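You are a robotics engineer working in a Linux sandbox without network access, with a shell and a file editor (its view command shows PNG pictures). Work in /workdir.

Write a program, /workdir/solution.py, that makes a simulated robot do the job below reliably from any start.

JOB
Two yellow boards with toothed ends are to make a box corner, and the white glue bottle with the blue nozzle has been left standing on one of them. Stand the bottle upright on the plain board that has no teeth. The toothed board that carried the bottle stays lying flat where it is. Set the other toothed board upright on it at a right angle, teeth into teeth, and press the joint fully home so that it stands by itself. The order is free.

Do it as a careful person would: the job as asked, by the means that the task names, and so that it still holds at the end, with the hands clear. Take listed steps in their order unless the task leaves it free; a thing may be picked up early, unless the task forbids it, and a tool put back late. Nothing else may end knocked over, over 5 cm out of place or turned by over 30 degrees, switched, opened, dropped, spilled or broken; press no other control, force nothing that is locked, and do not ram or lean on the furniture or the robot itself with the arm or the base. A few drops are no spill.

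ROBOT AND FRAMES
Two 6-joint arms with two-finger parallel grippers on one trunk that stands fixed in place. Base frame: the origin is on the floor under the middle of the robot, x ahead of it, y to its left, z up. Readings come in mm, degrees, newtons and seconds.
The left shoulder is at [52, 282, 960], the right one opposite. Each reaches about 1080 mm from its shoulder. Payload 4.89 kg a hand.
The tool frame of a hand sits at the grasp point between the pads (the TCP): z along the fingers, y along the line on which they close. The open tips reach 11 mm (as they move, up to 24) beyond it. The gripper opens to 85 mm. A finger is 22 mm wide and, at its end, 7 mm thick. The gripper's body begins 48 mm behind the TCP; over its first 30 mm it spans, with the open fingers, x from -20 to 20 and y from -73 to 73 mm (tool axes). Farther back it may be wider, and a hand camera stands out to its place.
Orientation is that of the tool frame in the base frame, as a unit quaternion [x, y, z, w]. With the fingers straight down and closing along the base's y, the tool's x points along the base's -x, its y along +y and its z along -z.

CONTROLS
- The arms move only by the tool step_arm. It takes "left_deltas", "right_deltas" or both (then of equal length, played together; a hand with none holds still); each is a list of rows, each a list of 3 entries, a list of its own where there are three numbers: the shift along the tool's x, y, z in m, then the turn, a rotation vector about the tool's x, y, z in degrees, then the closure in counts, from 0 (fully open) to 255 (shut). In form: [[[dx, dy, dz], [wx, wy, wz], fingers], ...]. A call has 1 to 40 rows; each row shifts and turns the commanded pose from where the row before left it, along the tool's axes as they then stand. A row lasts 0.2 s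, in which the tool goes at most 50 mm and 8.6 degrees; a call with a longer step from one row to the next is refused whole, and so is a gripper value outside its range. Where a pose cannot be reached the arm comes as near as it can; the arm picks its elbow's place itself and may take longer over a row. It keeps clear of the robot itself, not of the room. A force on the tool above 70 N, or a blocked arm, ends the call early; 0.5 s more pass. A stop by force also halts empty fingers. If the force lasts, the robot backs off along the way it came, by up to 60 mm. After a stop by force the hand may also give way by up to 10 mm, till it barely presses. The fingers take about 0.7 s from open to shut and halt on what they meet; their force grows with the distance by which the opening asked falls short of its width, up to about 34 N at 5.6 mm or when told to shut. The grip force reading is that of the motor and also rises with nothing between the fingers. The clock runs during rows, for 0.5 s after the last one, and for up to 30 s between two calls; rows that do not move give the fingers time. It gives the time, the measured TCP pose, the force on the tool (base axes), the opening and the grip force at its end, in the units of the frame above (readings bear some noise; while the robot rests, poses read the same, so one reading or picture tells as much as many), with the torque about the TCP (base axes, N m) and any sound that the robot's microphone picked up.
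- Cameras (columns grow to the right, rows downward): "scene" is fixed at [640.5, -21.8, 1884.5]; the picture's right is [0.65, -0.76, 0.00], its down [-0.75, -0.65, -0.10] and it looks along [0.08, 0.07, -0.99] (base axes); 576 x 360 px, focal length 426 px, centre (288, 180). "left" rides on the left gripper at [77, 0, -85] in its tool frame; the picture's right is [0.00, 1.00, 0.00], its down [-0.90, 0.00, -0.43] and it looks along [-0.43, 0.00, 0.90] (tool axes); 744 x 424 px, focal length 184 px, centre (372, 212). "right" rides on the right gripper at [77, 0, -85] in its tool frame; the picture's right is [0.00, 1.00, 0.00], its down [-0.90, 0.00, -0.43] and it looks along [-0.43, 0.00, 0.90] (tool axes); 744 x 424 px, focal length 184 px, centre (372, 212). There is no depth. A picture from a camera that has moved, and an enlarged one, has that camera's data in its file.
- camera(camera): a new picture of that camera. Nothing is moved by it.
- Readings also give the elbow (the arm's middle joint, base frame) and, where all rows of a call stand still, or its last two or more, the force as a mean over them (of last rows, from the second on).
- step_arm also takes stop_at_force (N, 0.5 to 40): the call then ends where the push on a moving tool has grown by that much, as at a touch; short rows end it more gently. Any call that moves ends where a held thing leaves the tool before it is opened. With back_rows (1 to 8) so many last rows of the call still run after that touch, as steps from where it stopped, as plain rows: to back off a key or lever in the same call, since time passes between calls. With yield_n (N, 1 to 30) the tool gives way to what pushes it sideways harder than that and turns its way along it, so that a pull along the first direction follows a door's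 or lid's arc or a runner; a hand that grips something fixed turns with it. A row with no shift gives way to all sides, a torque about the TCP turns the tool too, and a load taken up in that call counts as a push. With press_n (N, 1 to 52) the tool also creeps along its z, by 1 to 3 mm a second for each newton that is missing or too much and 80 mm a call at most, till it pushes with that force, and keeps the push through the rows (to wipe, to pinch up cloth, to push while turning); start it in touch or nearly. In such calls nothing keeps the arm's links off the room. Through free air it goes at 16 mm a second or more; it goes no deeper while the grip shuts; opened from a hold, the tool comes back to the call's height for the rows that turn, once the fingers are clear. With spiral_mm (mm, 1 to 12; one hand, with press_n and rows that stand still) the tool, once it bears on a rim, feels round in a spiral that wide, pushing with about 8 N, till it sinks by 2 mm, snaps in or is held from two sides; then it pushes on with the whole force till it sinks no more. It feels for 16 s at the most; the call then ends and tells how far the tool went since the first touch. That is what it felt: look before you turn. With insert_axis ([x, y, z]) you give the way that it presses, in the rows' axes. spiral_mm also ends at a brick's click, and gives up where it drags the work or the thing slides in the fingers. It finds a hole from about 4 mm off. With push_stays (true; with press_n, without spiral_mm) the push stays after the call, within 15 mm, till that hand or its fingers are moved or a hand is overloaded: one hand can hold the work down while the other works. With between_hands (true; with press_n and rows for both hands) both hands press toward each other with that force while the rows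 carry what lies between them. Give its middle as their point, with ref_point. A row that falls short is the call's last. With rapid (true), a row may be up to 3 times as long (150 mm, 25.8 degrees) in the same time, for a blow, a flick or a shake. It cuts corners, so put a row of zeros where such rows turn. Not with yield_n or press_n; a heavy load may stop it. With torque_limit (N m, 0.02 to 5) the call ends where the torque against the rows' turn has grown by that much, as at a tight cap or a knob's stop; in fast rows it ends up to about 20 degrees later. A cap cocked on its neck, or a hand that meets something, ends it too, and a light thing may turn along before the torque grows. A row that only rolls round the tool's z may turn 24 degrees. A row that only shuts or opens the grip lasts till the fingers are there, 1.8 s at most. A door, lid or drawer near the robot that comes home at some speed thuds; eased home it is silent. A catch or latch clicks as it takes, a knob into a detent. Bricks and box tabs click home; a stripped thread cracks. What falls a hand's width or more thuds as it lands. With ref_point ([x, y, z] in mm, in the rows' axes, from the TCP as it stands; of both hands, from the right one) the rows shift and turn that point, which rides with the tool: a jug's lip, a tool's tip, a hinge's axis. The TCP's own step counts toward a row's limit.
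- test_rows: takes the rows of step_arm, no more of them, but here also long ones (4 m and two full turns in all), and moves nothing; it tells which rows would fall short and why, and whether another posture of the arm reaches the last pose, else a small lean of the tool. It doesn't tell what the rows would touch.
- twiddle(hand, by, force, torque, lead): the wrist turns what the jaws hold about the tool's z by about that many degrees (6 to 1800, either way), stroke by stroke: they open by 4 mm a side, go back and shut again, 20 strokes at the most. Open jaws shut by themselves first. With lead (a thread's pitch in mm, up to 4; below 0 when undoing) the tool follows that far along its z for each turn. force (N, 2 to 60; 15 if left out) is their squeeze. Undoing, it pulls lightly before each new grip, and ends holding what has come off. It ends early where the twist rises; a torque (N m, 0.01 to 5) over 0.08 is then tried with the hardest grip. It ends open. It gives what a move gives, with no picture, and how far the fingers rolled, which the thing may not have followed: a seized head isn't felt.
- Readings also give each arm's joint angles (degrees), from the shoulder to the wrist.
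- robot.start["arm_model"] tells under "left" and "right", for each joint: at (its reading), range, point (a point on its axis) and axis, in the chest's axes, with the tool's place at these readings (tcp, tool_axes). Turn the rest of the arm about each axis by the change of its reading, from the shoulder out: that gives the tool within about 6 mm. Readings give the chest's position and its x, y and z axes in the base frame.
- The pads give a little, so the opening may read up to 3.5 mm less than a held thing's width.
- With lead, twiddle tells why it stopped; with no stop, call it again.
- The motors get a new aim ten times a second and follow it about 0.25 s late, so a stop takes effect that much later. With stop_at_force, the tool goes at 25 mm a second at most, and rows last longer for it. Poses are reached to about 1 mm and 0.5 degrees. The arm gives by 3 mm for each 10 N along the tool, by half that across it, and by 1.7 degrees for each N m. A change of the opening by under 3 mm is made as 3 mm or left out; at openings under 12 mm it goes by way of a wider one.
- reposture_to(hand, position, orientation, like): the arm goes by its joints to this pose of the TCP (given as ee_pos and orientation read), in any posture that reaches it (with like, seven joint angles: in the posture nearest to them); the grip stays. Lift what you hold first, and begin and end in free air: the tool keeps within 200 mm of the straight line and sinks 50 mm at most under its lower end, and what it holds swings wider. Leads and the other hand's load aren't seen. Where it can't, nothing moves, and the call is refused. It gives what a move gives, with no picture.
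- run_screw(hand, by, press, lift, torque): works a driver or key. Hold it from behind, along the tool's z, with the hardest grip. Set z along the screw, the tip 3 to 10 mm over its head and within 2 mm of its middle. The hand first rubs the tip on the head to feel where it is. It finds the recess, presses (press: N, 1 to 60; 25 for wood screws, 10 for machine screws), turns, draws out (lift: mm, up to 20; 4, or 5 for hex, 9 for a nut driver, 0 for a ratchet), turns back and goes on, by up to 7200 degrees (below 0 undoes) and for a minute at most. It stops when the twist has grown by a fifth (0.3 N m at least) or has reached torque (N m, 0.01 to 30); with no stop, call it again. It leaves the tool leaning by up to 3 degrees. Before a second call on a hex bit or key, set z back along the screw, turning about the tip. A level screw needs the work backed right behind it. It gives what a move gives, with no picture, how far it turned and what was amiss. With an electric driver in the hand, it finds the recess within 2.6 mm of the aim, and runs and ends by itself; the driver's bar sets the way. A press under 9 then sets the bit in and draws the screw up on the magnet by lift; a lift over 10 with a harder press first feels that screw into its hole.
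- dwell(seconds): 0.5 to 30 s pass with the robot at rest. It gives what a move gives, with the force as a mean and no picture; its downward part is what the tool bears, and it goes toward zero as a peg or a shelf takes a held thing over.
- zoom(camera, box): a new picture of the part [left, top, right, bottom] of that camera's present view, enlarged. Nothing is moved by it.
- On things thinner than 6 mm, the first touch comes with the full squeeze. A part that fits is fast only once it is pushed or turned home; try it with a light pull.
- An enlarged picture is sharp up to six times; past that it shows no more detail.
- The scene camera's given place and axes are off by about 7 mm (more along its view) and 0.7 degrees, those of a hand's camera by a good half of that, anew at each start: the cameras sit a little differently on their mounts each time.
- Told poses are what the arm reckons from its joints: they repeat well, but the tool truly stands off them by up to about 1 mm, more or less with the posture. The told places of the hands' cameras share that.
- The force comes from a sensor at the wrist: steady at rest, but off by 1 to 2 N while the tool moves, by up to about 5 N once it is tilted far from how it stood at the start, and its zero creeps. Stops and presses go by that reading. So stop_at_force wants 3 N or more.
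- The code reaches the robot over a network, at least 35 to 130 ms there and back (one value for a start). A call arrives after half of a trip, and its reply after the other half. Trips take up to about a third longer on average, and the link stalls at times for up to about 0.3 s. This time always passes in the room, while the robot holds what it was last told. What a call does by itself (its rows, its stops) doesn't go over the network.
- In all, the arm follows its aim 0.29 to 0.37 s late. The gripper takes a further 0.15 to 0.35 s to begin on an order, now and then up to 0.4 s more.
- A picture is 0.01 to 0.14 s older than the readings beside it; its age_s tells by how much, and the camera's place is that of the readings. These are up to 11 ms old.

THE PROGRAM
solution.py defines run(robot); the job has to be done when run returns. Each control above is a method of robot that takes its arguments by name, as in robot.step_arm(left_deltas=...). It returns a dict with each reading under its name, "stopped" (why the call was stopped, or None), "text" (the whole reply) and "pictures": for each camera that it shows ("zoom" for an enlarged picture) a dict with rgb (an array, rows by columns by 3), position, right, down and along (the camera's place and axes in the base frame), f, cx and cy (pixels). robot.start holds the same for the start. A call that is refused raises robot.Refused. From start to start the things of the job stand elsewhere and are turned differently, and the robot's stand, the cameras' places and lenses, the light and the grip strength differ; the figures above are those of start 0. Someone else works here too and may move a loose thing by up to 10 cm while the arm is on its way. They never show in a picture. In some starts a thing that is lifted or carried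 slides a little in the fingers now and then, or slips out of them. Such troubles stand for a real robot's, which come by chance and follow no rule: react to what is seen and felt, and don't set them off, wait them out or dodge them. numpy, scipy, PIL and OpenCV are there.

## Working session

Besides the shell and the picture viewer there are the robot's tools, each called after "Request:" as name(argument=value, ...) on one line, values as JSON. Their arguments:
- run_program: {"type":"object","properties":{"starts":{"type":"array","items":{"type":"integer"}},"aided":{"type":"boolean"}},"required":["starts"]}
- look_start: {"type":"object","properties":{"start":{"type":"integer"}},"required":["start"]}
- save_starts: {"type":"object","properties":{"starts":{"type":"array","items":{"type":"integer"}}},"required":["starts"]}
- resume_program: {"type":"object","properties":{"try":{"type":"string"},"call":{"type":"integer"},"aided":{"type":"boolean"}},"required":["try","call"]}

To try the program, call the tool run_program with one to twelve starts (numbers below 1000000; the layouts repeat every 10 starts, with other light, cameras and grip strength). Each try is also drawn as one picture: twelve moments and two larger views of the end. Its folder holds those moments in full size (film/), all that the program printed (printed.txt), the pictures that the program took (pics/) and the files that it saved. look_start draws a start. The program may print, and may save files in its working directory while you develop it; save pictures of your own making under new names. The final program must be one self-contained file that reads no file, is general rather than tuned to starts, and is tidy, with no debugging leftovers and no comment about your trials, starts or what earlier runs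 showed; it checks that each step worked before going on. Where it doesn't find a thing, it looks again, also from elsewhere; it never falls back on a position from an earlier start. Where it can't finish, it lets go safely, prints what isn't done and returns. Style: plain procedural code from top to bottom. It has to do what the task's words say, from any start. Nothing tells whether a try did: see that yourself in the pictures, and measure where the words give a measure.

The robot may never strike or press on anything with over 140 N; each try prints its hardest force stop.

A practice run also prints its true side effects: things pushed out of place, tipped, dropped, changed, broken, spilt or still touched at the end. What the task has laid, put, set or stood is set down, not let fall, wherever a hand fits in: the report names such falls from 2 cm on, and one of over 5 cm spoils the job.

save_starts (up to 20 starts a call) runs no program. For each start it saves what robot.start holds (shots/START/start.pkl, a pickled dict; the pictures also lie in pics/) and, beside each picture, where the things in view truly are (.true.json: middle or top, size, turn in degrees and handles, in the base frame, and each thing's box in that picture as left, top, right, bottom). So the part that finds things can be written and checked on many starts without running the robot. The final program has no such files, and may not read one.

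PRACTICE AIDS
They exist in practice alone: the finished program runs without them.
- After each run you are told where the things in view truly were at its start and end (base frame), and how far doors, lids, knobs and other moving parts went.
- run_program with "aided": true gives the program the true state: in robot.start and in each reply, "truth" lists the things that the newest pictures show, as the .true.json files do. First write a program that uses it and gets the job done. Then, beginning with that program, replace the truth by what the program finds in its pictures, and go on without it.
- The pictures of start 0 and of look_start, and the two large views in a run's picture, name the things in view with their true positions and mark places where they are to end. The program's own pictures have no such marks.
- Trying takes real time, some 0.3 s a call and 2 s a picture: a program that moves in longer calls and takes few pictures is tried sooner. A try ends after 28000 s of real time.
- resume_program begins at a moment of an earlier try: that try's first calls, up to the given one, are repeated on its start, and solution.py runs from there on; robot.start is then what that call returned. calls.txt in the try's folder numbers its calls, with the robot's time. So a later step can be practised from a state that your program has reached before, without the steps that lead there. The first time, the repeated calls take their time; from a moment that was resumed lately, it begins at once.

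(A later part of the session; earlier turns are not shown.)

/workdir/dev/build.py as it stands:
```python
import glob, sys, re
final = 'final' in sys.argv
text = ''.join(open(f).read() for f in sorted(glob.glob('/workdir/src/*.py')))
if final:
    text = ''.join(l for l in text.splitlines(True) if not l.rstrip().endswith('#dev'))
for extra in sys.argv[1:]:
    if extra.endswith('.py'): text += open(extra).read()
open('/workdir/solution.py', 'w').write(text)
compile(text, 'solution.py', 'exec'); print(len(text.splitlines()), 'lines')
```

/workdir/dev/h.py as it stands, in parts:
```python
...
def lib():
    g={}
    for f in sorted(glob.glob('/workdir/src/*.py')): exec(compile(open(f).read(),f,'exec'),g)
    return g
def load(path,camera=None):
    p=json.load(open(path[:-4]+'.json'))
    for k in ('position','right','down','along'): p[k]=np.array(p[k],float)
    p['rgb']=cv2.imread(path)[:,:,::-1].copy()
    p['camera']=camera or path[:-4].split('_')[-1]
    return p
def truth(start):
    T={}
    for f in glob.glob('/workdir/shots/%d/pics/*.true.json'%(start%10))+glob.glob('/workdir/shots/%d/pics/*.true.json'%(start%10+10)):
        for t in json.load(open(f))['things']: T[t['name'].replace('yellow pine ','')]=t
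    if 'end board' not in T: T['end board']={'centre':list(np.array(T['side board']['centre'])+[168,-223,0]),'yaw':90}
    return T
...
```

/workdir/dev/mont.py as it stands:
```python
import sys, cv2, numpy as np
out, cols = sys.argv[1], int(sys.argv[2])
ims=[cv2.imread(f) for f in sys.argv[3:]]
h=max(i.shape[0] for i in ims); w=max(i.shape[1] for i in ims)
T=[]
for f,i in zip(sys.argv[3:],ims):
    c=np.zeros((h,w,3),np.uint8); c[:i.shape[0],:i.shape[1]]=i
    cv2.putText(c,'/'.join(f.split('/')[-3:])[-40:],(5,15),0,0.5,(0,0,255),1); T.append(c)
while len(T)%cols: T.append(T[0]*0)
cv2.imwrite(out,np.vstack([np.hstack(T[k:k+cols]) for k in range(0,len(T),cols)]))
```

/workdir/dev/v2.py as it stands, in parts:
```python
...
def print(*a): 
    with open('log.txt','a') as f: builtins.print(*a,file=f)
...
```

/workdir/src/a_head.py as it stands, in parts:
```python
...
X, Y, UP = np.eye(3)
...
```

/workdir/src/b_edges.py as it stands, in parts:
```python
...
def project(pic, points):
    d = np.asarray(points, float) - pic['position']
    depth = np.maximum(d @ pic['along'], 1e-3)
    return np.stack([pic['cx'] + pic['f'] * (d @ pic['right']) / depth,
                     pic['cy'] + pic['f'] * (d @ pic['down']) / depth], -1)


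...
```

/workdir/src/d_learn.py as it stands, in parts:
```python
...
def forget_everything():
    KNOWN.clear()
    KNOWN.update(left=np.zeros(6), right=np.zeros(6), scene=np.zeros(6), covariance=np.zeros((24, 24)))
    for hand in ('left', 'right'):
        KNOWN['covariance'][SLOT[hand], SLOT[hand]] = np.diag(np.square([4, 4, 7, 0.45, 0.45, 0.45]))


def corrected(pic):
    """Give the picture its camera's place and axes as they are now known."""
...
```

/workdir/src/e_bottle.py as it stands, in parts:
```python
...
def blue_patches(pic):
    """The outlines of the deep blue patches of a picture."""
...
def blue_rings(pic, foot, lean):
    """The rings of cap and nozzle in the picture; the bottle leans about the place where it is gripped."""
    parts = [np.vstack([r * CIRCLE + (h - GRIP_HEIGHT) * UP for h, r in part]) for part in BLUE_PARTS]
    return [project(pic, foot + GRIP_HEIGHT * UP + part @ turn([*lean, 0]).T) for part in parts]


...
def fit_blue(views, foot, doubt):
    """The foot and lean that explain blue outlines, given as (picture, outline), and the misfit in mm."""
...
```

View /workdir/runs/015_start22/film.png

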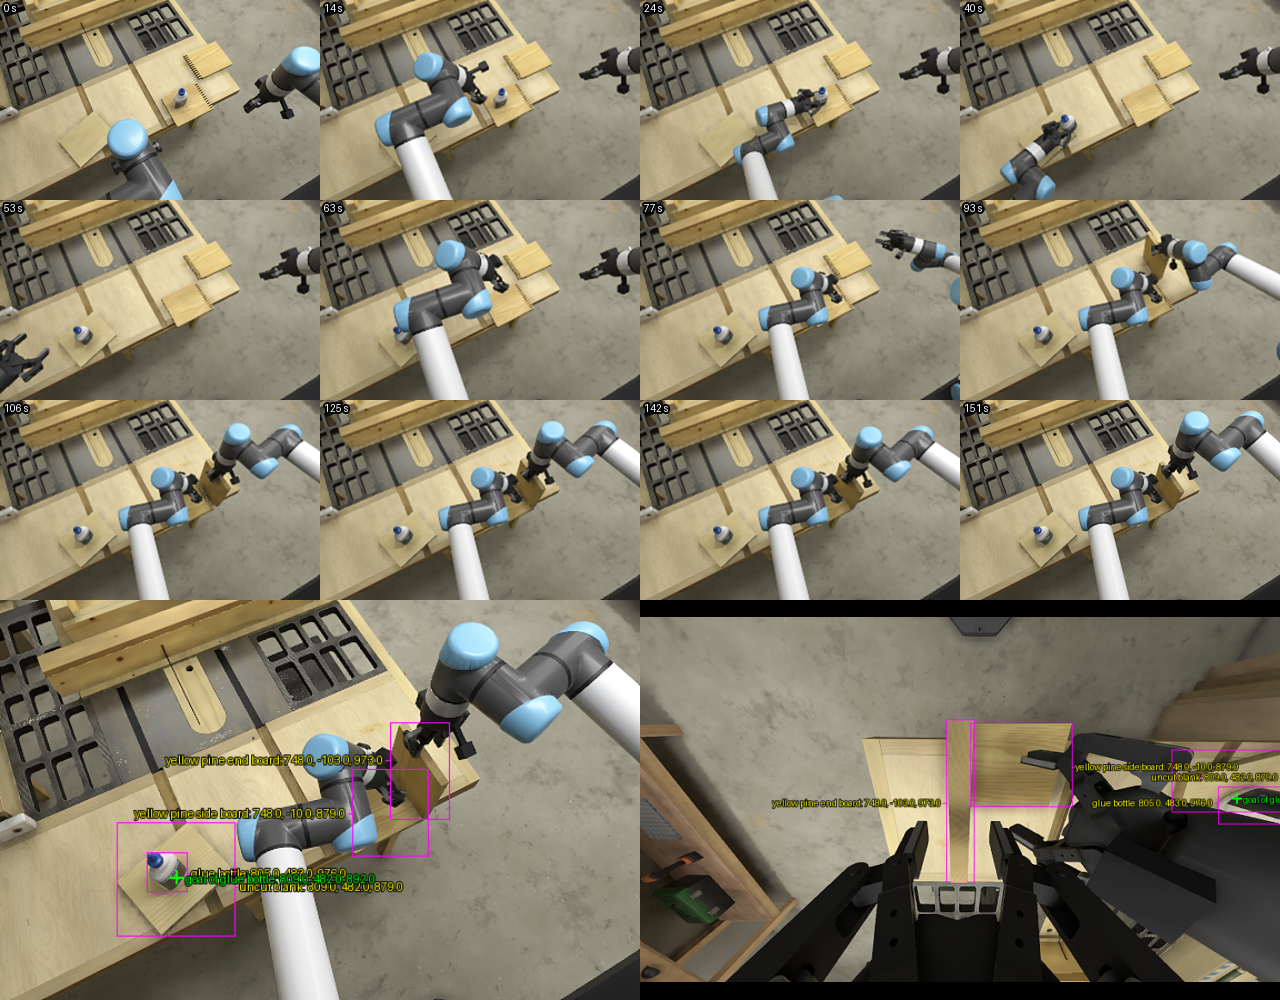

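```bash
cd /workdir
cp -r src src_v1; grep -v " move " runs/015_start22/log.txt | cut -c1-170 | tail -n +10; grep -h "move right" runs/015_start2[0234]/log.txt | awk '1' | cut -c1-150 | tail -14
```

```text
  16.7 bottle [758.79, 29.62, 889.46] [-0.02, 0.03] 0.65
  18.8 bottle [758.87, 33.17, 889.73] [-0.02, 0.08] 0.45
  20.8 bottle [758.29, 32.1, 888.59] [0.02, 0.18] 0.25
  22.6 bottle [757.49, 33.61, 888.66] [1.22, 0.3] 0.24
  24.1 bottle [757.64, 33.79, 900.85] [1.39, 0.27] 0.25
  25.9 bottle [761.5, 70.87, 901.75] [1.33, 0.21] 0.26
  27.7 bottle [765.92, 107.22, 901.72] [1.23, 0.18] 0.28
  29.5 bottle [769.14, 145.52, 901.5] [1.54, 0.26] 0.25
  31.3 bottle [773.42, 181.83, 900.97] [1.33, 0.4] 0.22
  33.1 bottle [776.54, 219.54, 901.74] [0.94, 0.32] 0.23
  35.0 bottle [781.08, 257.3, 901.17] [1.31, 0.29] 0.21
  36.8 bottle [784.26, 294.49, 901.3] [1.29, 0.5] 0.22
  38.6 bottle [788.12, 331.13, 901.68] [0.92, 0.44] 0.28
  40.5 bottle [792.22, 369.57, 901.06] [1.11, 0.32] 0.42
  42.3 bottle [796.13, 405.17, 901.58] [-0.04, 0.28] 0.57
  44.1 bottle [799.48, 443.12, 901.85] [-0.71, -0.32] 0.63
  45.9 bottle [802.7, 481.19, 900.72] [-1.17, -0.21] 0.67
  45.9 plain right [802.89, 482.08, 883.06] -> [813.87, 479.82, 878.6] 107.4 0.79
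  58.0 sight left flat 0.86 [746.81, -103.88, 879.76] est [746.65, -103.59, 880.02] -90.11 mount [0.98, 0.8, 7.18, 0.16, -0.08, 0.04]
  58.0 plain left [802.89, 482.08, 883.06] -> [809.46, 481.79, 879.99] 107.53 0.85
  58.0 survey [809.46, 481.79, 883.06] [807.73, 484.71, 886.83]
  59.7 sight right loose 0.92 [918.52, -142.21, 875.92] est [918.5, -142.46, 876.02] 89.76 mount [-0.0, 0.01, -0.03, 0.13, -0.12, -0.15]
  63.4 sight left flat 0.95 [746.69, -102.54, 880.57] est [746.72, -103.44, 879.93] -90.13 mount [1.15, 0.29, 7.44, 0.09, -0.1, 0.06]
  65.9 sight left flat 0.91 [746.53, -104.08, 880.63] est [746.66, -103.39, 880.2] -90.1 mount [1.23, -0.22, 7.17, 0.03, -0.1, 0.02]
  69.4 sight right loose 0.98 [917.98, -139.65, 876.59] est [916.38, -140.92, 877.01] 89.89 mount [0.11, -1.04, -1.77, 0.07, 0.03, -0.21]
  73.0 sight right loose 0.92 [915.61, -140.86, 877.83] est [916.36, -141.14, 876.21] 89.97 mount [0.23, -1.82, -1.05, 0.05, -0.01, -0.3]
  77.3 sight right loose 0.92 [916.83, -139.24, 877.27] est [915.71, -140.79, 877.74] 89.92 mount [0.85, -0.8, -2.45, 0.07, -0.05, -0.28]
  93.0 upright [-168.12, 34.55, 0.11] -> [-168.23, 34.94, -0.44] [-0.45, -0.62, 0.5] 0.94 161.5 depth 11.93
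  95.2 upright [-113.26, 32.83, 2.5] -> [-112.5, 32.45, 2.88] [0.25, -0.09, -0.21] 0.89 102.39 depth 12.3
  97.4 upright [-55.6, 32.96, 4.57] -> [-55.13, 33.04, 4.55] [0.02, 0.79, -0.14] 0.87 78.5 depth 12.26
  99.7 upright [0.92, 33.42, 4.29] -> [0.7, 33.42, 4.19] [-0.18, 0.09, 0.27] 0.89 66.5 depth 12.17
 103.0 upright [-0.02, 33.71, -0.22] -> [0.31, 33.25, 0.34] [-0.18, -0.09, 0.3] 0.88 66.0 depth 12.62
 107.9 upright [0.31, 33.25, 0.34] -> [0.33, 33.42, 0.41] [-0.2, -0.07, 0.29] 0.84 59.0 depth 29.99
 109.7 upright [0.21, 33.33, 22.71] -> [0.34, 32.94, 23.06] [-0.23, -0.11, 0.3] 0.83 81.0 depth 30.34
 109.7 joint [0.25, 33.53, 22.52] flat [746.59, -102.79, 880.75] 0.87
 113.0 upright [-0.19, 3.63, 23.42] -> [-0.46, 3.42, 23.52] [-0.22, -0.28, 0.38] 0.88 93.0 depth 30.45
 113.0 joint [-0.52, 3.01, 23.52] flat [746.53, -103.2, 880.76] 0.82
 114.9 upright [-0.7, 3.01, 21.02] -> [-0.65, 3.13, 20.96] [-0.21, -0.3, -0.14] 0.87 87.0 depth 30.38
 114.9 joint [-0.66, 3.02, 20.96] flat [746.52, -103.31, 880.75] 0.83
 116.8 upright [-0.66, 3.02, 20.96] -> [-0.66, 2.87, 21.01] [-0.2, -0.21, -0.17] 0.88 88.5 depth 30.44
 116.8 joint [-0.69, 3.0, 21.01] flat [746.49, -103.18, 880.75] 0.86
 118.7 upright [1.52, 3.07, 21.61] -> [1.59, 2.85, 21.15] [-0.09, 0.31, -0.12] 0.88 91.5 depth 29.98
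 118.7 joint [1.78, 2.88, 21.1] flat [746.67, -103.14, 880.81] 0.81
 120.8 upright [-0.22, 3.18, 20.59] -> [-0.28, 3.04, 20.88] [-0.07, 0.31, -0.26] 0.92 90.08 depth 30.27
 120.8 joint [-0.34, 3.02, 20.92] flat [746.6, -103.16, 880.78] 0.84
 123.5 upright [-0.33, 2.62, 19.02] -> [-0.61, 2.9, 19.14] [-0.04, -0.05, -0.32] 0.83 74.5 depth 30.39
 123.5 joint [-0.57, 2.77, 19.13] flat [746.64, -103.29, 880.78] 0.85
 125.1 upright [-1.12, 3.07, 19.83] -> [-0.87, 3.13, 19.76] [-0.03, 0.01, -0.2] 0.82 78.0 depth 30.32
 125.1 joint [-1.01, 3.2, 19.81] flat [746.51, -103.22, 880.74] 0.87
 126.8 upright [-1.11, 3.3, 23.01] -> [-1.09, 3.05, 22.82] [-0.02, 0.05, -0.09] 0.9 96.5 depth 30.13
 126.8 joint [-1.08, 3.12, 22.82] flat [746.52, -103.15, 880.74] 0.84
 128.7 upright [0.63, 2.23, 21.32] -> [0.57, 2.32, 21.5] [-0.0, 0.12, -0.15] 0.86 82.0 depth 30.32
 128.7 joint [0.71, 2.22, 21.48] flat [746.65, -103.25, 880.77] 0.84
 130.6 upright [-0.09, 3.62, 20.98] -> [0.01, 3.58, 20.91] [0.02, 0.05, -0.24] 0.88 84.88 depth 30.25
 130.6 joint [-0.06, 3.53, 20.93] flat [746.59, -103.29, 880.75] 0.84
 133.3 upright [-0.15, 3.44, 15.73] -> [-0.28, 3.55, 15.56] [0.1, 0.42, -0.39] 0.87 63.5 depth 30.09
 133.3 joint [-0.28, 3.33, 15.53] flat [746.6, -103.51, 880.79] 0.77
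 135.7 upright [-0.47, 3.34, 9.63] -> [-0.55, 3.32, 9.39] [0.15, 0.37, -0.38] 0.91 47.41 depth 29.85
 135.7 joint [-0.24, 3.37, 9.4] flat [746.9, -103.47, 880.77] 0.87
 137.6 upright [0.27, 0.43, 8.9] -> [0.29, 0.41, 8.83] [-0.04, 0.32, -0.35] 0.86 42.0 depth 29.78
 137.6 joint [0.14, 0.56, 8.85] flat [746.76, -103.32, 880.76] 0.97
 141.9 heard: snap
 151.0 upright [0.0, -0.0, 9.0] -> [-0.34, 0.4, 0.03] [0.01, -0.02, 0.03] 1.0 31.0 depth -34.34
 151.0 joint [0.25, 0.55, -0.0] flat [747.35, -103.17, 880.79] 1.0
 116.6 move right [647.4, -163.4, 1048.3] off [0.14, -0.7, -0.24] [-0.0, 0.11, -0.16] F [-0.1, 0.3, 0.0] w 35.7 
 117.9 move right [647.3, -163.4, 1048.4] off [-0.1, 0.0, 0.1] [0.0, -0.0, 0.34] F [-0.1, 0.7, 0.1] w 19.1 
 120.1 move right [647.2, -163.4, 1070.6] off [-0.1, 0.0, 0.29] [0.0, 0.0, 0.23] F [0.0, 0.6, -4.7] w 19.1 
 122.4 move right [648.1, -155.6, 1067.9] off [0.75, -0.22, -0.96] [-0.0, 0.0, -0.0] F [0.1, 1.3, -3.8] w 19.1 
 124.3 move right [647.0, -155.6, 1069.4] off [-0.28, 0.54, 0.56] [0.0, -0.0, 0.0] F [0.3, 1.0, -4.0] w 19.1 
 126.1 move right [647.1, -155.6, 1069.1] off [-0.25, 0.3, 0.17] [0.0, -0.0, 0.0] F [0.3, 1.0, -4.0] w 19.1 
 128.7 move right [647.2, -155.8, 1063.6] off [0.1, -0.2, -0.5] [-0.0, -0.0, 0.0] F [-0.1, 0.6, -4.2] w 19.1 
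 131.1 move right [647.7, -156.1, 1057.4] off [0.5, -0.3, 0.49] [-0.0, 0.11, 0.0] F [0.0, 0.1, -3.9] w 19.1 
 133.0 move right [647.8, -153.1, 1057.1] off [0.11, -0.0, -0.18] [-0.11, -0.0, 0.0] F [-0.3, -0.3, -4.7] w 19.1 
 136.8 move right [647.7, -152.7, 1048.3] off [-0.1, 0.4, 15.2] [0.12, -0.34, -0.11] F [-0.1, 0.4, -2.2] w 18.8 stopped in row 15 (right hand): the fo
 138.5 move right [647.6, -152.7, 1048.3] off [-0.1, 0.0, 0.0] [0.0, 0.0, 0.0] F [0.0, 0.6, -0.3] w 50.5 
 139.7 move right [646.7, -154.9, 1041.6] off [-0.43, -0.51, 0.26] [0.0, -0.11, -0.35] F [0.1, 0.1, -0.2] w 50.5 
 144.0 move right [647.1, -154.1, 1027.4] off [-0.03, 0.29, 26.06] [0.23, -0.23, -0.12] F [0.1, -0.1, 2.0] w 50.5 stopped in row 19 (right hand): the 
 146.0 move right [647.5, -155.1, 1109.8] off [0.37, -0.71, -0.54] [-0.23, 0.11, 0.34] F [-0.3, 0.5, -0.3] w 50.5 
```

Request:
run_program(starts=[25,26,27,28,29,30,31,32,33,34,35,36])

```text
start 25: the program ran to its end; ended at 132 s after 106 calls; force stops 0; side effects: none; picture: runs/016_start25/film.png
truly, at the start (base frame, mm): glue bottle middle [710.0, -20.0, 976.0], turned -90.0 degrees; uncut blank middle [745.0, 256.0, 879.0], turned 89.0 degrees; yellow pine side board middle [697.0, -60.0, 879.0], turned -90.0 degrees; yellow pine end board middle [865.0, -283.0, 879.0], turned 90.0 degrees
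truly, at the end (base frame, mm): glue bottle middle [749.0, 252.0, 976.0], turned -75.0 degrees; uncut blank middle [745.0, 256.0, 879.0], turned 89.0 degrees; yellow pine side board middle [697.0, -60.0, 879.0], turned -90.0 degrees; yellow pine end board middle [697.0, -153.0, 973.0], turned -90.0 degrees
bottle True joined True 131.6

start 26: the program ran to its end; ended at 102 s after 94 calls; force stops 0; side effects: pine end is still touched; picture: runs/016_start26/film.png
truly, at the start (base frame, mm): glue bottle middle [760.0, 80.0, 976.0], turned -90.0 degrees; uncut blank middle [863.0, 329.0, 879.0], turned 109.0 degrees; yellow pine side board middle [747.0, 40.0, 879.0], turned -90.0 degrees
truly, at the end (base frame, mm): glue bottle middle [866.0, 330.0, 976.0], turned -68.0 degrees; uncut blank middle [863.0, 329.0, 879.0], turned 109.0 degrees; yellow pine side board middle [747.0, 40.0, 879.0], turned -90.0 degrees; yellow pine end board middle [872.0, -82.0, 973.0], turned 19.0 degrees
bottle True joined False 102.4

start 27: the program ran to its end; ended at 150 s after 118 calls; force stops 0; side effects: none; picture: runs/016_start27/film.png
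truly, at the start (base frame, mm): glue bottle middle [710.0, 30.0, 976.0], turned -90.0 degrees; uncut blank middle [854.0, 377.0, 879.0], turned 51.0 degrees; yellow pine side board middle [697.0, -10.0, 879.0], turned -90.0 degrees; yellow pine end board middle [865.0, -233.0, 879.0], turned 90.0 degrees
truly, at the end (base frame, mm): glue bottle middle [854.0, 370.0, 976.0], turned -65.0 degrees; uncut blank middle [854.0, 377.0, 879.0], turned 51.0 degrees; yellow pine side board middle [697.0, -9.0, 879.0], turned -90.0 degrees; yellow pine end board middle [697.0, -102.0, 973.0], turned -90.0 degrees
bottle True joined True 149.6

start 28: the program ran to its end; ended at 143 s after 121 calls; force stops 0; side effects: none; picture: runs/016_start28/film.png
truly, at the start (base frame, mm): glue bottle middle [760.0, 80.0, 976.0], turned -90.0 degrees; uncut blank middle [822.0, 318.0, 879.0], turned 52.0 degrees; yellow pine side board middle [747.0, 40.0, 879.0], turned -90.0 degrees
truly, at the end (base frame, mm): glue bottle middle [829.0, 315.0, 976.0], turned -70.0 degrees; uncut blank middle [822.0, 318.0, 879.0], turned 52.0 degrees; yellow pine side board middle [748.0, 40.0, 879.0], turned -90.0 degrees; yellow pine end board middle [748.0, -53.0, 973.0], turned -90.0 degrees
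bottle True joined True 143.0

start 29: the program ran to its end; ended at 133 s after 102 calls; force stops 0; side effects: none; picture: runs/016_start29/film.png
truly, at the start (base frame, mm): glue bottle middle [710.0, 30.0, 976.0], turned -90.0 degrees; uncut blank middle [761.0, 308.0, 879.0], turned -148.0 degrees; yellow pine side board middle [697.0, -10.0, 879.0], turned -90.0 degrees; yellow pine end board middle [865.0, -233.0, 879.0], turned 90.0 degrees
truly, at the end (base frame, mm): glue bottle middle [757.0, 314.0, 976.0], turned -70.0 degrees; uncut blank middle [761.0, 308.0, 879.0], turned -148.0 degrees; yellow pine side board middle [697.0, -9.0, 879.0], turned -90.0 degrees; yellow pine end board middle [697.0, -103.0, 973.0], turned -90.0 degrees
bottle True joined True 132.8

start 30: the program ran to its end; ended at 137 s after 104 calls; force stops 0; side effects: none; picture: runs/016_start30/film.png
truly, at the start (base frame, mm): glue bottle middle [710.0, 30.0, 976.0], turned -90.0 degrees; uncut blank middle [760.0, 303.0, 879.0], turned 12.0 degrees; yellow pine side board middle [697.0, -10.0, 879.0], turned -90.0 degrees
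truly, at the end (base frame, mm): glue bottle middle [763.0, 300.0, 976.0], turned -74.0 degrees; uncut blank middle [760.0, 303.0, 879.0], turned 12.0 degrees; yellow pine side board middle [697.0, -10.0, 879.0], turned -90.0 degrees; yellow pine end board middle [697.0, -103.0, 973.0], turned -90.0 degrees
bottle True joined True 137.0

start 31: the program ran to its end; ended at 134 s after 109 calls; force stops 0; side effects: none; picture: runs/016_start31/film.png
truly, at the start (base frame, mm): glue bottle middle [710.0, -20.0, 976.0], turned -90.0 degrees; uncut blank middle [798.0, 259.0, 879.0], turned 178.0 degrees; yellow pine side board middle [697.0, -60.0, 879.0], turned -90.0 degrees
truly, at the end (base frame, mm): glue bottle middle [807.0, 258.0, 976.0], turned -73.0 degrees; uncut blank middle [798.0, 259.0, 879.0], turned 178.0 degrees; yellow pine side board middle [698.0, -60.0, 879.0], turned -90.0 degrees; yellow pine end board middle [698.0, -153.0, 973.0], turned -90.0 degrees
bottle True joined True 133.9

start 32: the program ran to its end; ended at 184 s after 156 calls; force stops 0; side effects: none; picture: runs/016_start32/film.png
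truly, at the start (base frame, mm): glue bottle middle [760.0, 30.0, 976.0], turned -90.0 degrees; uncut blank middle [809.0, 482.0, 879.0], turned -72.0 degrees; yellow pine side board middle [747.0, -10.0, 879.0], turned -90.0 degrees
truly, at the end (base frame, mm): glue bottle middle [816.0, 479.0, 976.0], turned -58.0 degrees; uncut blank middle [809.0, 482.0, 879.0], turned -72.0 degrees; yellow pine side board middle [747.0, -10.0, 879.0], turned -90.0 degrees; yellow pine end board middle [747.0, -103.0, 973.0], turned -90.0 degrees
bottle True joined True 183.7

start 33: the program ran to its end; ended at 126 s after 100 calls; force stops 0; side effects: none; picture: runs/016_start33/film.png
truly, at the start (base frame, mm): glue bottle middle [710.0, 30.0, 976.0], turned -90.0 degrees; uncut blank middle [762.0, 277.0, 879.0], turned -152.0 degrees; yellow pine side board middle [697.0, -10.0, 879.0], turned -90.0 degrees
truly, at the end (base frame, mm): glue bottle middle [765.0, 271.0, 976.0], turned -72.0 degrees; uncut blank middle [762.0, 277.0, 879.0], turned -152.0 degrees; yellow pine side board middle [697.0, -9.0, 879.0], turned -90.0 degrees; yellow pine end board middle [697.0, -102.0, 973.0], turned -89.0 degrees
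bottle True joined True 125.6

start 34: the program ran to its end; ended at 143 s after 108 calls; force stops 0; side effects: none; picture: runs/016_start34/film.png
truly, at the start (base frame, mm): glue bottle middle [660.0, -20.0, 976.0], turned -90.0 degrees; uncut blank middle [744.0, 406.0, 879.0], turned -60.0 degrees; yellow pine side board middle [647.0, -60.0, 879.0], turned -90.0 degrees; yellow pine end board middle [815.0, -283.0, 879.0], turned 90.0 degrees
truly, at the end (base frame, mm): glue bottle middle [746.0, 412.0, 976.0], turned -58.0 degrees; uncut blank middle [744.0, 406.0, 879.0], turned -60.0 degrees; yellow pine side board middle [647.0, -60.0, 879.0], turned -90.0 degrees; yellow pine end board middle [647.0, -153.0, 973.0], turned -90.0 degrees
bottle True joined True 143.0

start 35: the program ran to its end; ended at 135 s after 105 calls; force stops 0; side effects: none; picture: runs/016_start35/film.png
truly, at the start (base frame, mm): glue bottle middle [710.0, -20.0, 976.0], turned -90.0 degrees; uncut blank middle [745.0, 256.0, 879.0], turned 89.0 degrees; yellow pine side board middle [697.0, -60.0, 879.0], turned -90.0 degrees; yellow pine end board middle [865.0, -283.0, 879.0], turned 90.0 degrees
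truly, at the end (base frame, mm): glue bottle middle [752.0, 254.0, 976.0], turned -74.0 degrees; uncut blank middle [745.0, 256.0, 879.0], turned 89.0 degrees; yellow pine side board middle [697.0, -60.0, 879.0], turned -90.0 degrees; yellow pine end board middle [698.0, -153.0, 973.0], turned -90.0 degrees
bottle True joined True 134.8

start 36: the program ran to its end; ended at 128 s after 103 calls; force stops 0; side effects: none; picture: runs/016_start36/film.png
truly, at the start (base frame, mm): glue bottle middle [760.0, 80.0, 976.0], turned -90.0 degrees; uncut blank middle [863.0, 329.0, 879.0], turned 109.0 degrees; yellow pine side board middle [747.0, 40.0, 879.0], turned -90.0 degrees
truly, at the end (base frame, mm): glue bottle middle [858.0, 330.0, 976.0], turned -68.0 degrees; uncut blank middle [863.0, 329.0, 879.0], turned 109.0 degrees; yellow pine side board middle [747.0, 40.0, 879.0], turned -90.0 degrees; yellow pine end board middle [747.0, -53.0, 973.0], turned -90.0 degrees
bottle True joined True 127.5
```

```bash
cd /workdir; tail -12 runs/016_start26/log.txt | cut -c1-200; cd runs/016_start26/pics; python3 ../../../dev/mont.py /workdir/m.png 2 $(ls *.png | tail -4)
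```

```text
  95.5 upright [136.9, 27.62, -1.79] -> [139.12, 30.35, -3.58] [2.35, -1.47, -75.14] 0.96 54.0 depth 9.12
  96.7 move right [874.8, -83.5, 1062.6] off [58.86, 4.1, -7.62] [2.44, -1.56, -74.84] F [-0.7, -1.0, 1.5] w 18.9 
  96.7 upright [138.12, 30.45, -3.35] -> [136.23, 27.94, 0.11] [2.48, -1.61, -74.68] 0.91 45.5 depth 12.62
  97.8 move right [873.3, -83.7, 1062.6] off [55.84, 1.5, -4.12] [2.71, -1.79, -74.0] F [-0.9, -2.3, 1.4] w 19.1 
  97.8 upright [135.55, 27.83, 0.17] -> [136.26, 28.69, -0.98] [2.83, -1.95, -74.0] 1.0 55.0 depth 11.43
  98.9 move right [871.3, -83.8, 1062.4] off [54.71, 1.58, -5.5] [3.11, -2.01, -73.21] F [-0.6, -2.2, 3.8] w 19.1 
  98.9 upright [134.9, 28.13, -1.13] -> [135.14, 28.42, -1.41] [3.09, -1.99, -73.21] 1.0 54.0 depth 11.14
 100.0 move right [869.5, -84.2, 1062.5] off [53.83, 1.26, -5.69] [3.32, -2.01, -72.57] F [0.2, -2.0, 3.6] w 19.1 
 100.0 upright [133.79, 28.2, -1.26] -> [134.46, 29.41, -2.72] [3.28, -1.99, -72.56] 0.99 52.0 depth 9.68
 101.2 move right [867.8, -84.7, 1062.3] off [53.8, 1.58, -7.36] [3.35, -2.01, -71.97] F [-0.6, -0.9, 2.3] w 19.1 
 101.2 upright [132.93, 29.68, -2.91] -> [133.58, 30.18, -3.2] [3.43, -2.15, -71.95] 1.0 52.0 depth 9.35
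 102.4 move right [866.2, -84.7, 1062.2] off [53.13, 1.94, -7.79] [3.77, -2.33, -71.3] F [-0.1, -2.6, 5.0] w 19.1 
```

View /workdir/m.png

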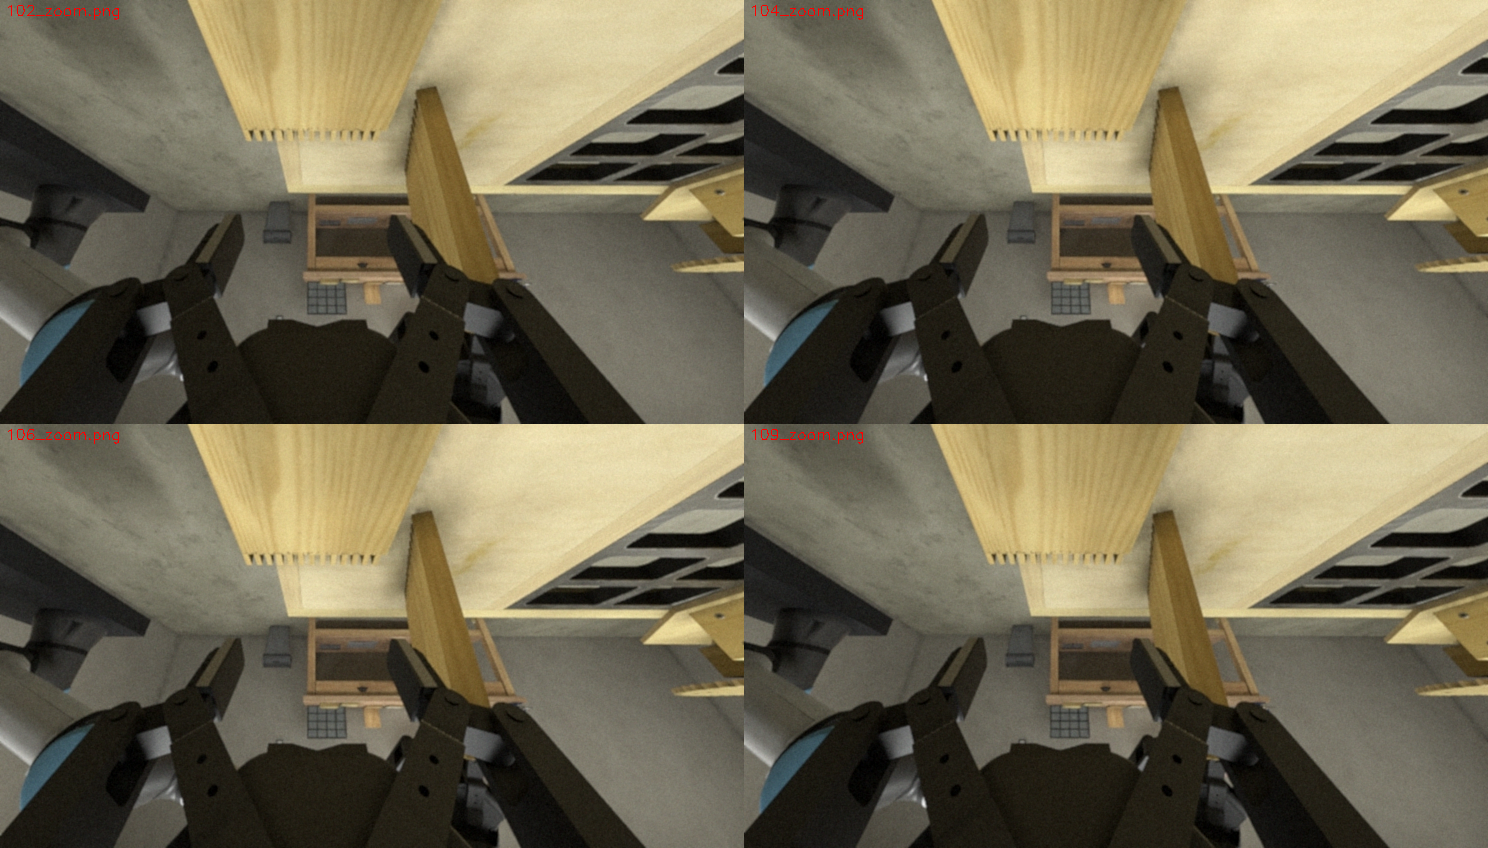

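View /workdir/runs/016_start26/film.png

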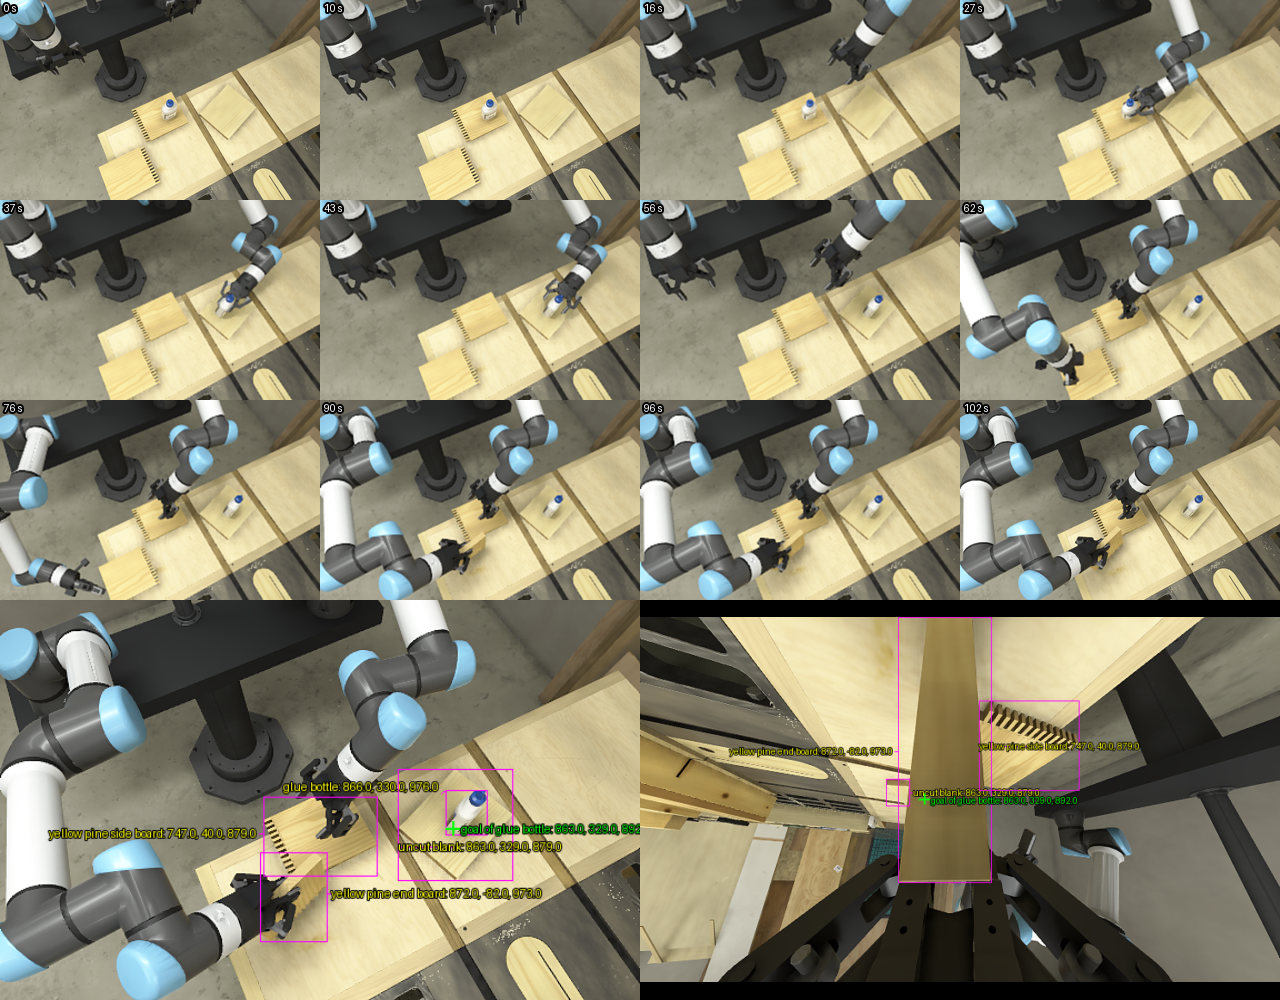

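```bash
cd /workdir && grep -E "search|sight|first" runs/016_start26/log.txt | cut -c1-200; grep -h "search" runs/01[56]_*/log.txt | cut -c1-120 | awk '{print $3,$4,$5,$9,$NF}' | tr '\n' ';'
```

```text
   3.5 first spot None
   3.5 first spot [781.82, 72.32, 869.7]
   3.5 search left flat 0.4 [776.0, -58.0, 860.48] 0.76 [754.39, -51.63, 874.52] -89.97 -1.0
   5.8 search right loose 0.52 [926.0, -96.0, 872.6] 0.99 [919.71, -96.56, 877.03] 89.75 1.0
   8.1 sight left flat 0.75 [750.97, -50.73, 873.24] est [751.45, -50.68, 873.07] -89.98 mount [-0.02, 0.07, 0.05, 0.36, 0.08, 0.08]
  15.7 sight left flat 0.76 [747.89, -54.72, 876.23] est [750.52, -53.5, 875.41] -90.16 mount [-1.27, 0.58, -0.8, 0.28, -0.15, 0.14]
  18.8 sight left flat 0.6 [751.41, -56.04, 878.27] est [750.52, -53.5, 875.41] -90.16 mount [-1.27, 0.58, -0.8, 0.28, -0.15, 0.14]
  50.9 sight left flat 0.8 [750.58, -53.65, 874.91] est [750.45, -53.5, 875.13] -90.2 mount [-1.25, 0.79, -0.62, 0.3, -0.16, 0.18]
  52.5 sight right loose 0.94 [917.71, -95.31, 875.01] est [917.21, -95.25, 874.65] 89.75 mount [-0.01, 0.03, 0.03, 0.41, 0.13, 0.16]
  56.1 sight left flat 0.86 [748.62, -55.15, 877.48] est [749.41, -52.32, 879.43] -89.94 mount [-0.59, 1.21, -4.8, 0.22, -0.04, -0.07]
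  58.4 sight left flat 0.71 [749.06, -52.6, 880.1] est [749.36, -52.19, 879.83] -89.91 mount [-0.49, 0.9, -5.14, 0.17, -0.03, -0.1]
  61.9 sight right loose 1.0 [918.9, -90.56, 876.43] est [915.3, -90.72, 875.24] 90.03 mount [1.8, -0.97, -0.8, 0.36, 0.41, 0.02]
  65.5 sight right loose 0.98 [915.36, -90.86, 876.22] est [914.6, -90.73, 876.43] 90.06 mount [2.19, -0.68, -2.01, 0.34, 0.38, -0.01]
  69.7 sight right loose 0.98 [915.37, -87.4, 876.62] est [913.69, -89.72, 878.25] 89.99 mount [3.59, 0.87, -3.78, 0.4, 0.32, 0.01]
left flat 0.55 0.87 1.0;right loose 0.56 0.98 1.0;left flat 0.53 0.8 1.0;right loose 0.31 0.93 1.0;left flat 0.55 0.86 1.0;right loose 0.51 0.98 1.0;left flat 0.51 0.9 1.0;right loose 0.62 1.0 1.0;left flat 0.53 0.89 1.0;right loose 0.59 1.0 1.0;left flat 0.4 0.76 -1.0;right loose 0.52 0.99 1.0;left flat 0.57 0.9 1.0;right loose 0.59 1.0 1.0;left flat 0.53 0.86 1.0;right loose 0.46 0.99 1.0;left flat 0.55 0.87 1.0;right loose 0.55 0.95 1.0;left flat 0.54 0.91 1.0;right loose 0.47 0.93 1.0;left flat 0.4 0.41 -1.0;left flat 0.49 0.87 1.0;right loose 0.39 0.94 1.0;left flat 0.49 0.86 1.0;right loose 0.44 0.94 1.0;left flat 0.55 0.85 1.0;right loose 0.54 0.95 1.0;left flat 0.5 0.89 1.0;right loose 0.57 0.94 1.0;left flat 0.46 0.92 1.0;right loose 0.49 0.96 1.0;left flat 0.56 0.84 1.0;right loose 0.56 0.98 1.0;
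```

```bash
cd /workdir/dev && cat > t10.py <<'E'
from h import *
g=lib(); globals().update({k:v for k,v in g.items() if not k.startswith('__')})
forget_everything()
for run in sorted(glob.glob('/workdir/runs/01[456]_*')):
    f=sorted(glob.glob(run+'/pics/*left.png'))[1]
    pic=corrected(load(f)); s=int(run.split('start')[1]); tr=np.array(truth(s)['glue bottle']['centre'])*[1,1,0]+[0,0,889]
    c=project(pic,tr+148*UP)
    outline=min(blue_patches(pic),key=lambda o:np.linalg.norm(o.mean(0)-c))
    foot,_,mis=fit_blue([(pic,outline)],tr,[50,50,1,.3,.3])
    exp=cv2.contourArea(cv2.convexHull(np.vstack(blue_rings(pic,foot,(0,0))).astype(np.float32)))
    print(run[-11:],foot-tr,round(mis,2),round(cv2.contourArea(cv2.convexHull(outline.astype(np.float32)))/exp,2),len(blue_patches(pic)))
    if s==26:
        im=cv2.resize(pic['rgb'],None,fx=8,fy=8,interpolation=cv2.INTER_NEAREST)
        for u in outline: cv2.circle(im,(int(u[0]*8),int(u[1]*8)),2,(255,0,0),-1)
        x,y=(c*8).astype(int); cv2.imwrite('../m.png',im[y-200:y+200,x-300:x+300,::-1])
E
python3 t10.py
```

```text
014_start20 [ 1.14  0.06 -0.64] 1.88 0.64 2
014_start21 [ 4.24  4.68 -0.21] 1.26 0.71 2
015_start20 [ 1.14  0.06 -0.64] 1.88 0.64 2
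015_start22 [ 1.63 -6.7  -0.09] 1.0 0.7 2
015_start23 [ 6.89  3.21 -0.76] 2.02 0.61 2
015_start24 [-3.44 -5.4  -0.22] 1.2 0.79 2
016_start25 [  7.09 -13.33  -0.29] 1.3 0.73 2
016_start26 [ 2.55  2.23 -0.7 ] 2.25 0.48 2
016_start27 [ 2.89 -6.52 -0.02] 0.79 0.76 2
016_start28 [-2.13  2.75 -0.38] 1.25 0.62 2
016_start29 [-5.77  1.08 -0.35] 1.17 0.73 2
016_start30 [ 0.27 -5.61 -0.29] 1.22 0.74 2
016_start31 [-0.06 13.35 -0.32] 1.28 0.71 2
016_start32 [-9.42  3.11 -0.44] 1.47 0.64 2
016_start33 [ 8.29 -3.58 -0.  ] 0.8 0.79 2
016_start34 [ 1.19  0.71 -0.57] 1.74 0.71 2
016_start35 [-4.48  3.23 -0.36] 1.35 0.7 2
016_start36 [ 0.95  1.03 -0.34] 1.25 0.63 2
```

View /workdir/m.png

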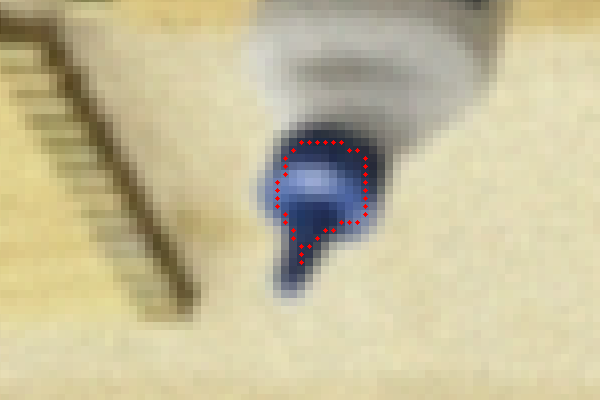

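```bash
cd /workdir && cat > dev/scan.py <<'E'
import sys,glob,re,numpy as np
for d in sorted(sum([glob.glob('/workdir/runs/'+a+'_*') for a in sys.argv[1:]],[]),key=lambda d:(d.split('/')[-1][:3],int(d.split('start')[1]))):
    L=open(d+'/log.txt').read().splitlines()
    num=lambda l:[float(x) for x in re.findall(r'-?\d+\.?\d*',l)]
    sights=[float(l.split()[4]) for l in L if ' sight ' in l]
    bott=[num(l) for l in L if ' bottle [' in l]
    up=[l for l in L if ' upright ' in l]
    slides=[]
    for l in up:
        v=num(l); dz=v[6]-v[3]; dx=v[4]-v[1]
        if abs(dz)>2.5 or abs(dx)>4 or abs(v[8])>1.5: slides.append('%.0fs z%.0f:%+.0f x%+.0f r%+.0f'%(v[0],v[3],dz,dx,v[8]))
    bs=['%.0fs %+.0f'%(b[0],b[3]-a[3]) for a,b in zip(bott,bott[1:]) if b[3]-a[3]<-3.5]
    print(d.split('/')[-1],'surv',sum(' survey ' in l for l in L),'srch',sum(' search ' in l for l in L),'sight %.2f'%min(sights,default=0),
      'plain',min([float(l.split()[-1]) for l in L if ' plain ' in l],default=0),'bmis %.1f lean %.0f'%(max([b[6] for b in bott],default=0),max([np.hypot(b[4],b[5]) for b in bott],default=0)),bs,
      'up %.2f'%min([num(l)[10] for l in up],default=0),'nj',sum(' joint ' in l for l in L),slides,[l.split(':')[1].strip() for l in L if 'heard' in l],
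      'stops',[l.split()[0] for l in L if 'stopped' in l and 'as was asked' not in l and 'as much' not in l])
E
python3 dev/scan.py 015 016
```

```text
015_start20 surv 2 srch 2 sight 0.81 plain 0.83 bmis 1.3 lean 3 [] up 0.86 nj 8 ['128s z9:-9 x-0 r-0'] ['snap'] stops []
015_start22 surv 2 srch 2 sight 0.79 plain 0.79 bmis 0.7 lean 2 [] up 0.82 nj 15 ['151s z9:-9 x-0 r-0'] ['snap'] stops []
015_start23 surv 2 srch 2 sight 0.81 plain 0.63 bmis 0.6 lean 1 [] up 0.88 nj 7 ['86s z2:-3 x-1 r-0', '128s z9:-9 x-0 r+0'] ['snap'] stops []
015_start24 surv 2 srch 2 sight 0.71 plain 0.84 bmis 1.2 lean 3 [] up 0.65 nj 11 ['92s z3:-3 x-1 r-0', '112s z24:-23 x-1 r-0', '114s z0:+3 x+0 r+0', '118s z3:-4 x-0 r-0', '146s z9:-9 x-0 r-0'] ['snap'] stops []
016_start25 surv 2 srch 2 sight 0.78 plain 0.88 bmis 1.1 lean 3 [] up 0.90 nj 11 ['83s z1:+0 x-5 r-0', '132s z9:-9 x+0 r-0'] ['snap'] stops []
016_start26 surv 2 srch 2 sight 0.60 plain 0.19 bmis 0.7 lean 2 [] up 0.89 nj 0 ['85s z0:+0 x+5 r-1', '90s z1:+1 x+5 r-1', '91s z2:-3 x+2 r-1', '97s z-3:+3 x-2 r-2', '98s z0:-1 x+1 r-2', '99s z-1:-0 x+0 r-2', '100s z-1:-1 x+1 r-2', '101s z-3:-0 x+1 r-2'] [] stops []
016_start27 surv 2 srch 2 sight 0.77 plain 0.88 bmis 0.6 lean 3 ['52s -6'] up 0.90 nj 8 ['150s z9:-9 x+0 r+0'] ['snap'] stops []
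016_start28 surv 2 srch 2 sight 0.79 plain 0.47 bmis 0.8 lean 2 [] up 0.86 nj 16 ['143s z9:-9 x-1 r-0'] ['snap'] stops []
016_start29 surv 2 srch 2 sight 0.69 plain 0.86 bmis 0.9 lean 3 ['38s -5'] up 0.87 nj 7 ['91s z6:-7 x-2 r-0', '133s z9:-8 x+0 r+0'] ['snap'] stops []
016_start30 surv 2 srch 2 sight 0.73 plain 0.85 bmis 1.7 lean 4 [] up 0.89 nj 9 ['137s z9:-9 x-0 r-0'] ['snap'] stops []
016_start31 surv 2 srch 3 sight 0.80 plain 0.62 bmis 0.8 lean 2 [] up 0.86 nj 11 ['86s z3:-3 x-3 r-0', '134s z9:-9 x-0 r+0'] ['snap'] stops []
016_start32 surv 4 srch 2 sight 0.69 plain 0.73 bmis 1.9 lean 13 ['32s -32', '42s -36', '74s -7', '82s -5'] up 0.87 nj 8 ['141s z3:-4 x-2 r-0', '184s z9:-9 x-0 r+0'] ['snap'] stops []
016_start33 surv 2 srch 2 sight 0.79 plain 0.83 bmis 0.8 lean 3 [] up 0.87 nj 7 ['91s z5:-4 x-2 r-1', '126s z9:-9 x-0 r+0'] ['snap'] stops []
016_start34 surv 2 srch 2 sight 0.76 plain 0.77 bmis 1.4 lean 4 [] up 0.90 nj 7 ['143s z9:-9 x+0 r-0'] ['snap'] stops []
016_start35 surv 2 srch 2 sight 0.82 plain 0.44 bmis 1.5 lean 3 ['39s -4', '44s -5'] up 0.89 nj 7 ['135s z9:-9 x-0 r+0'] ['snap'] stops []
016_start36 surv 2 srch 2 sight 0.80 plain 0.38 bmis 0.6 lean 2 [] up 0.83 nj 8 ['128s z9:-9 x-1 r+0'] ['snap'] stops []
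```

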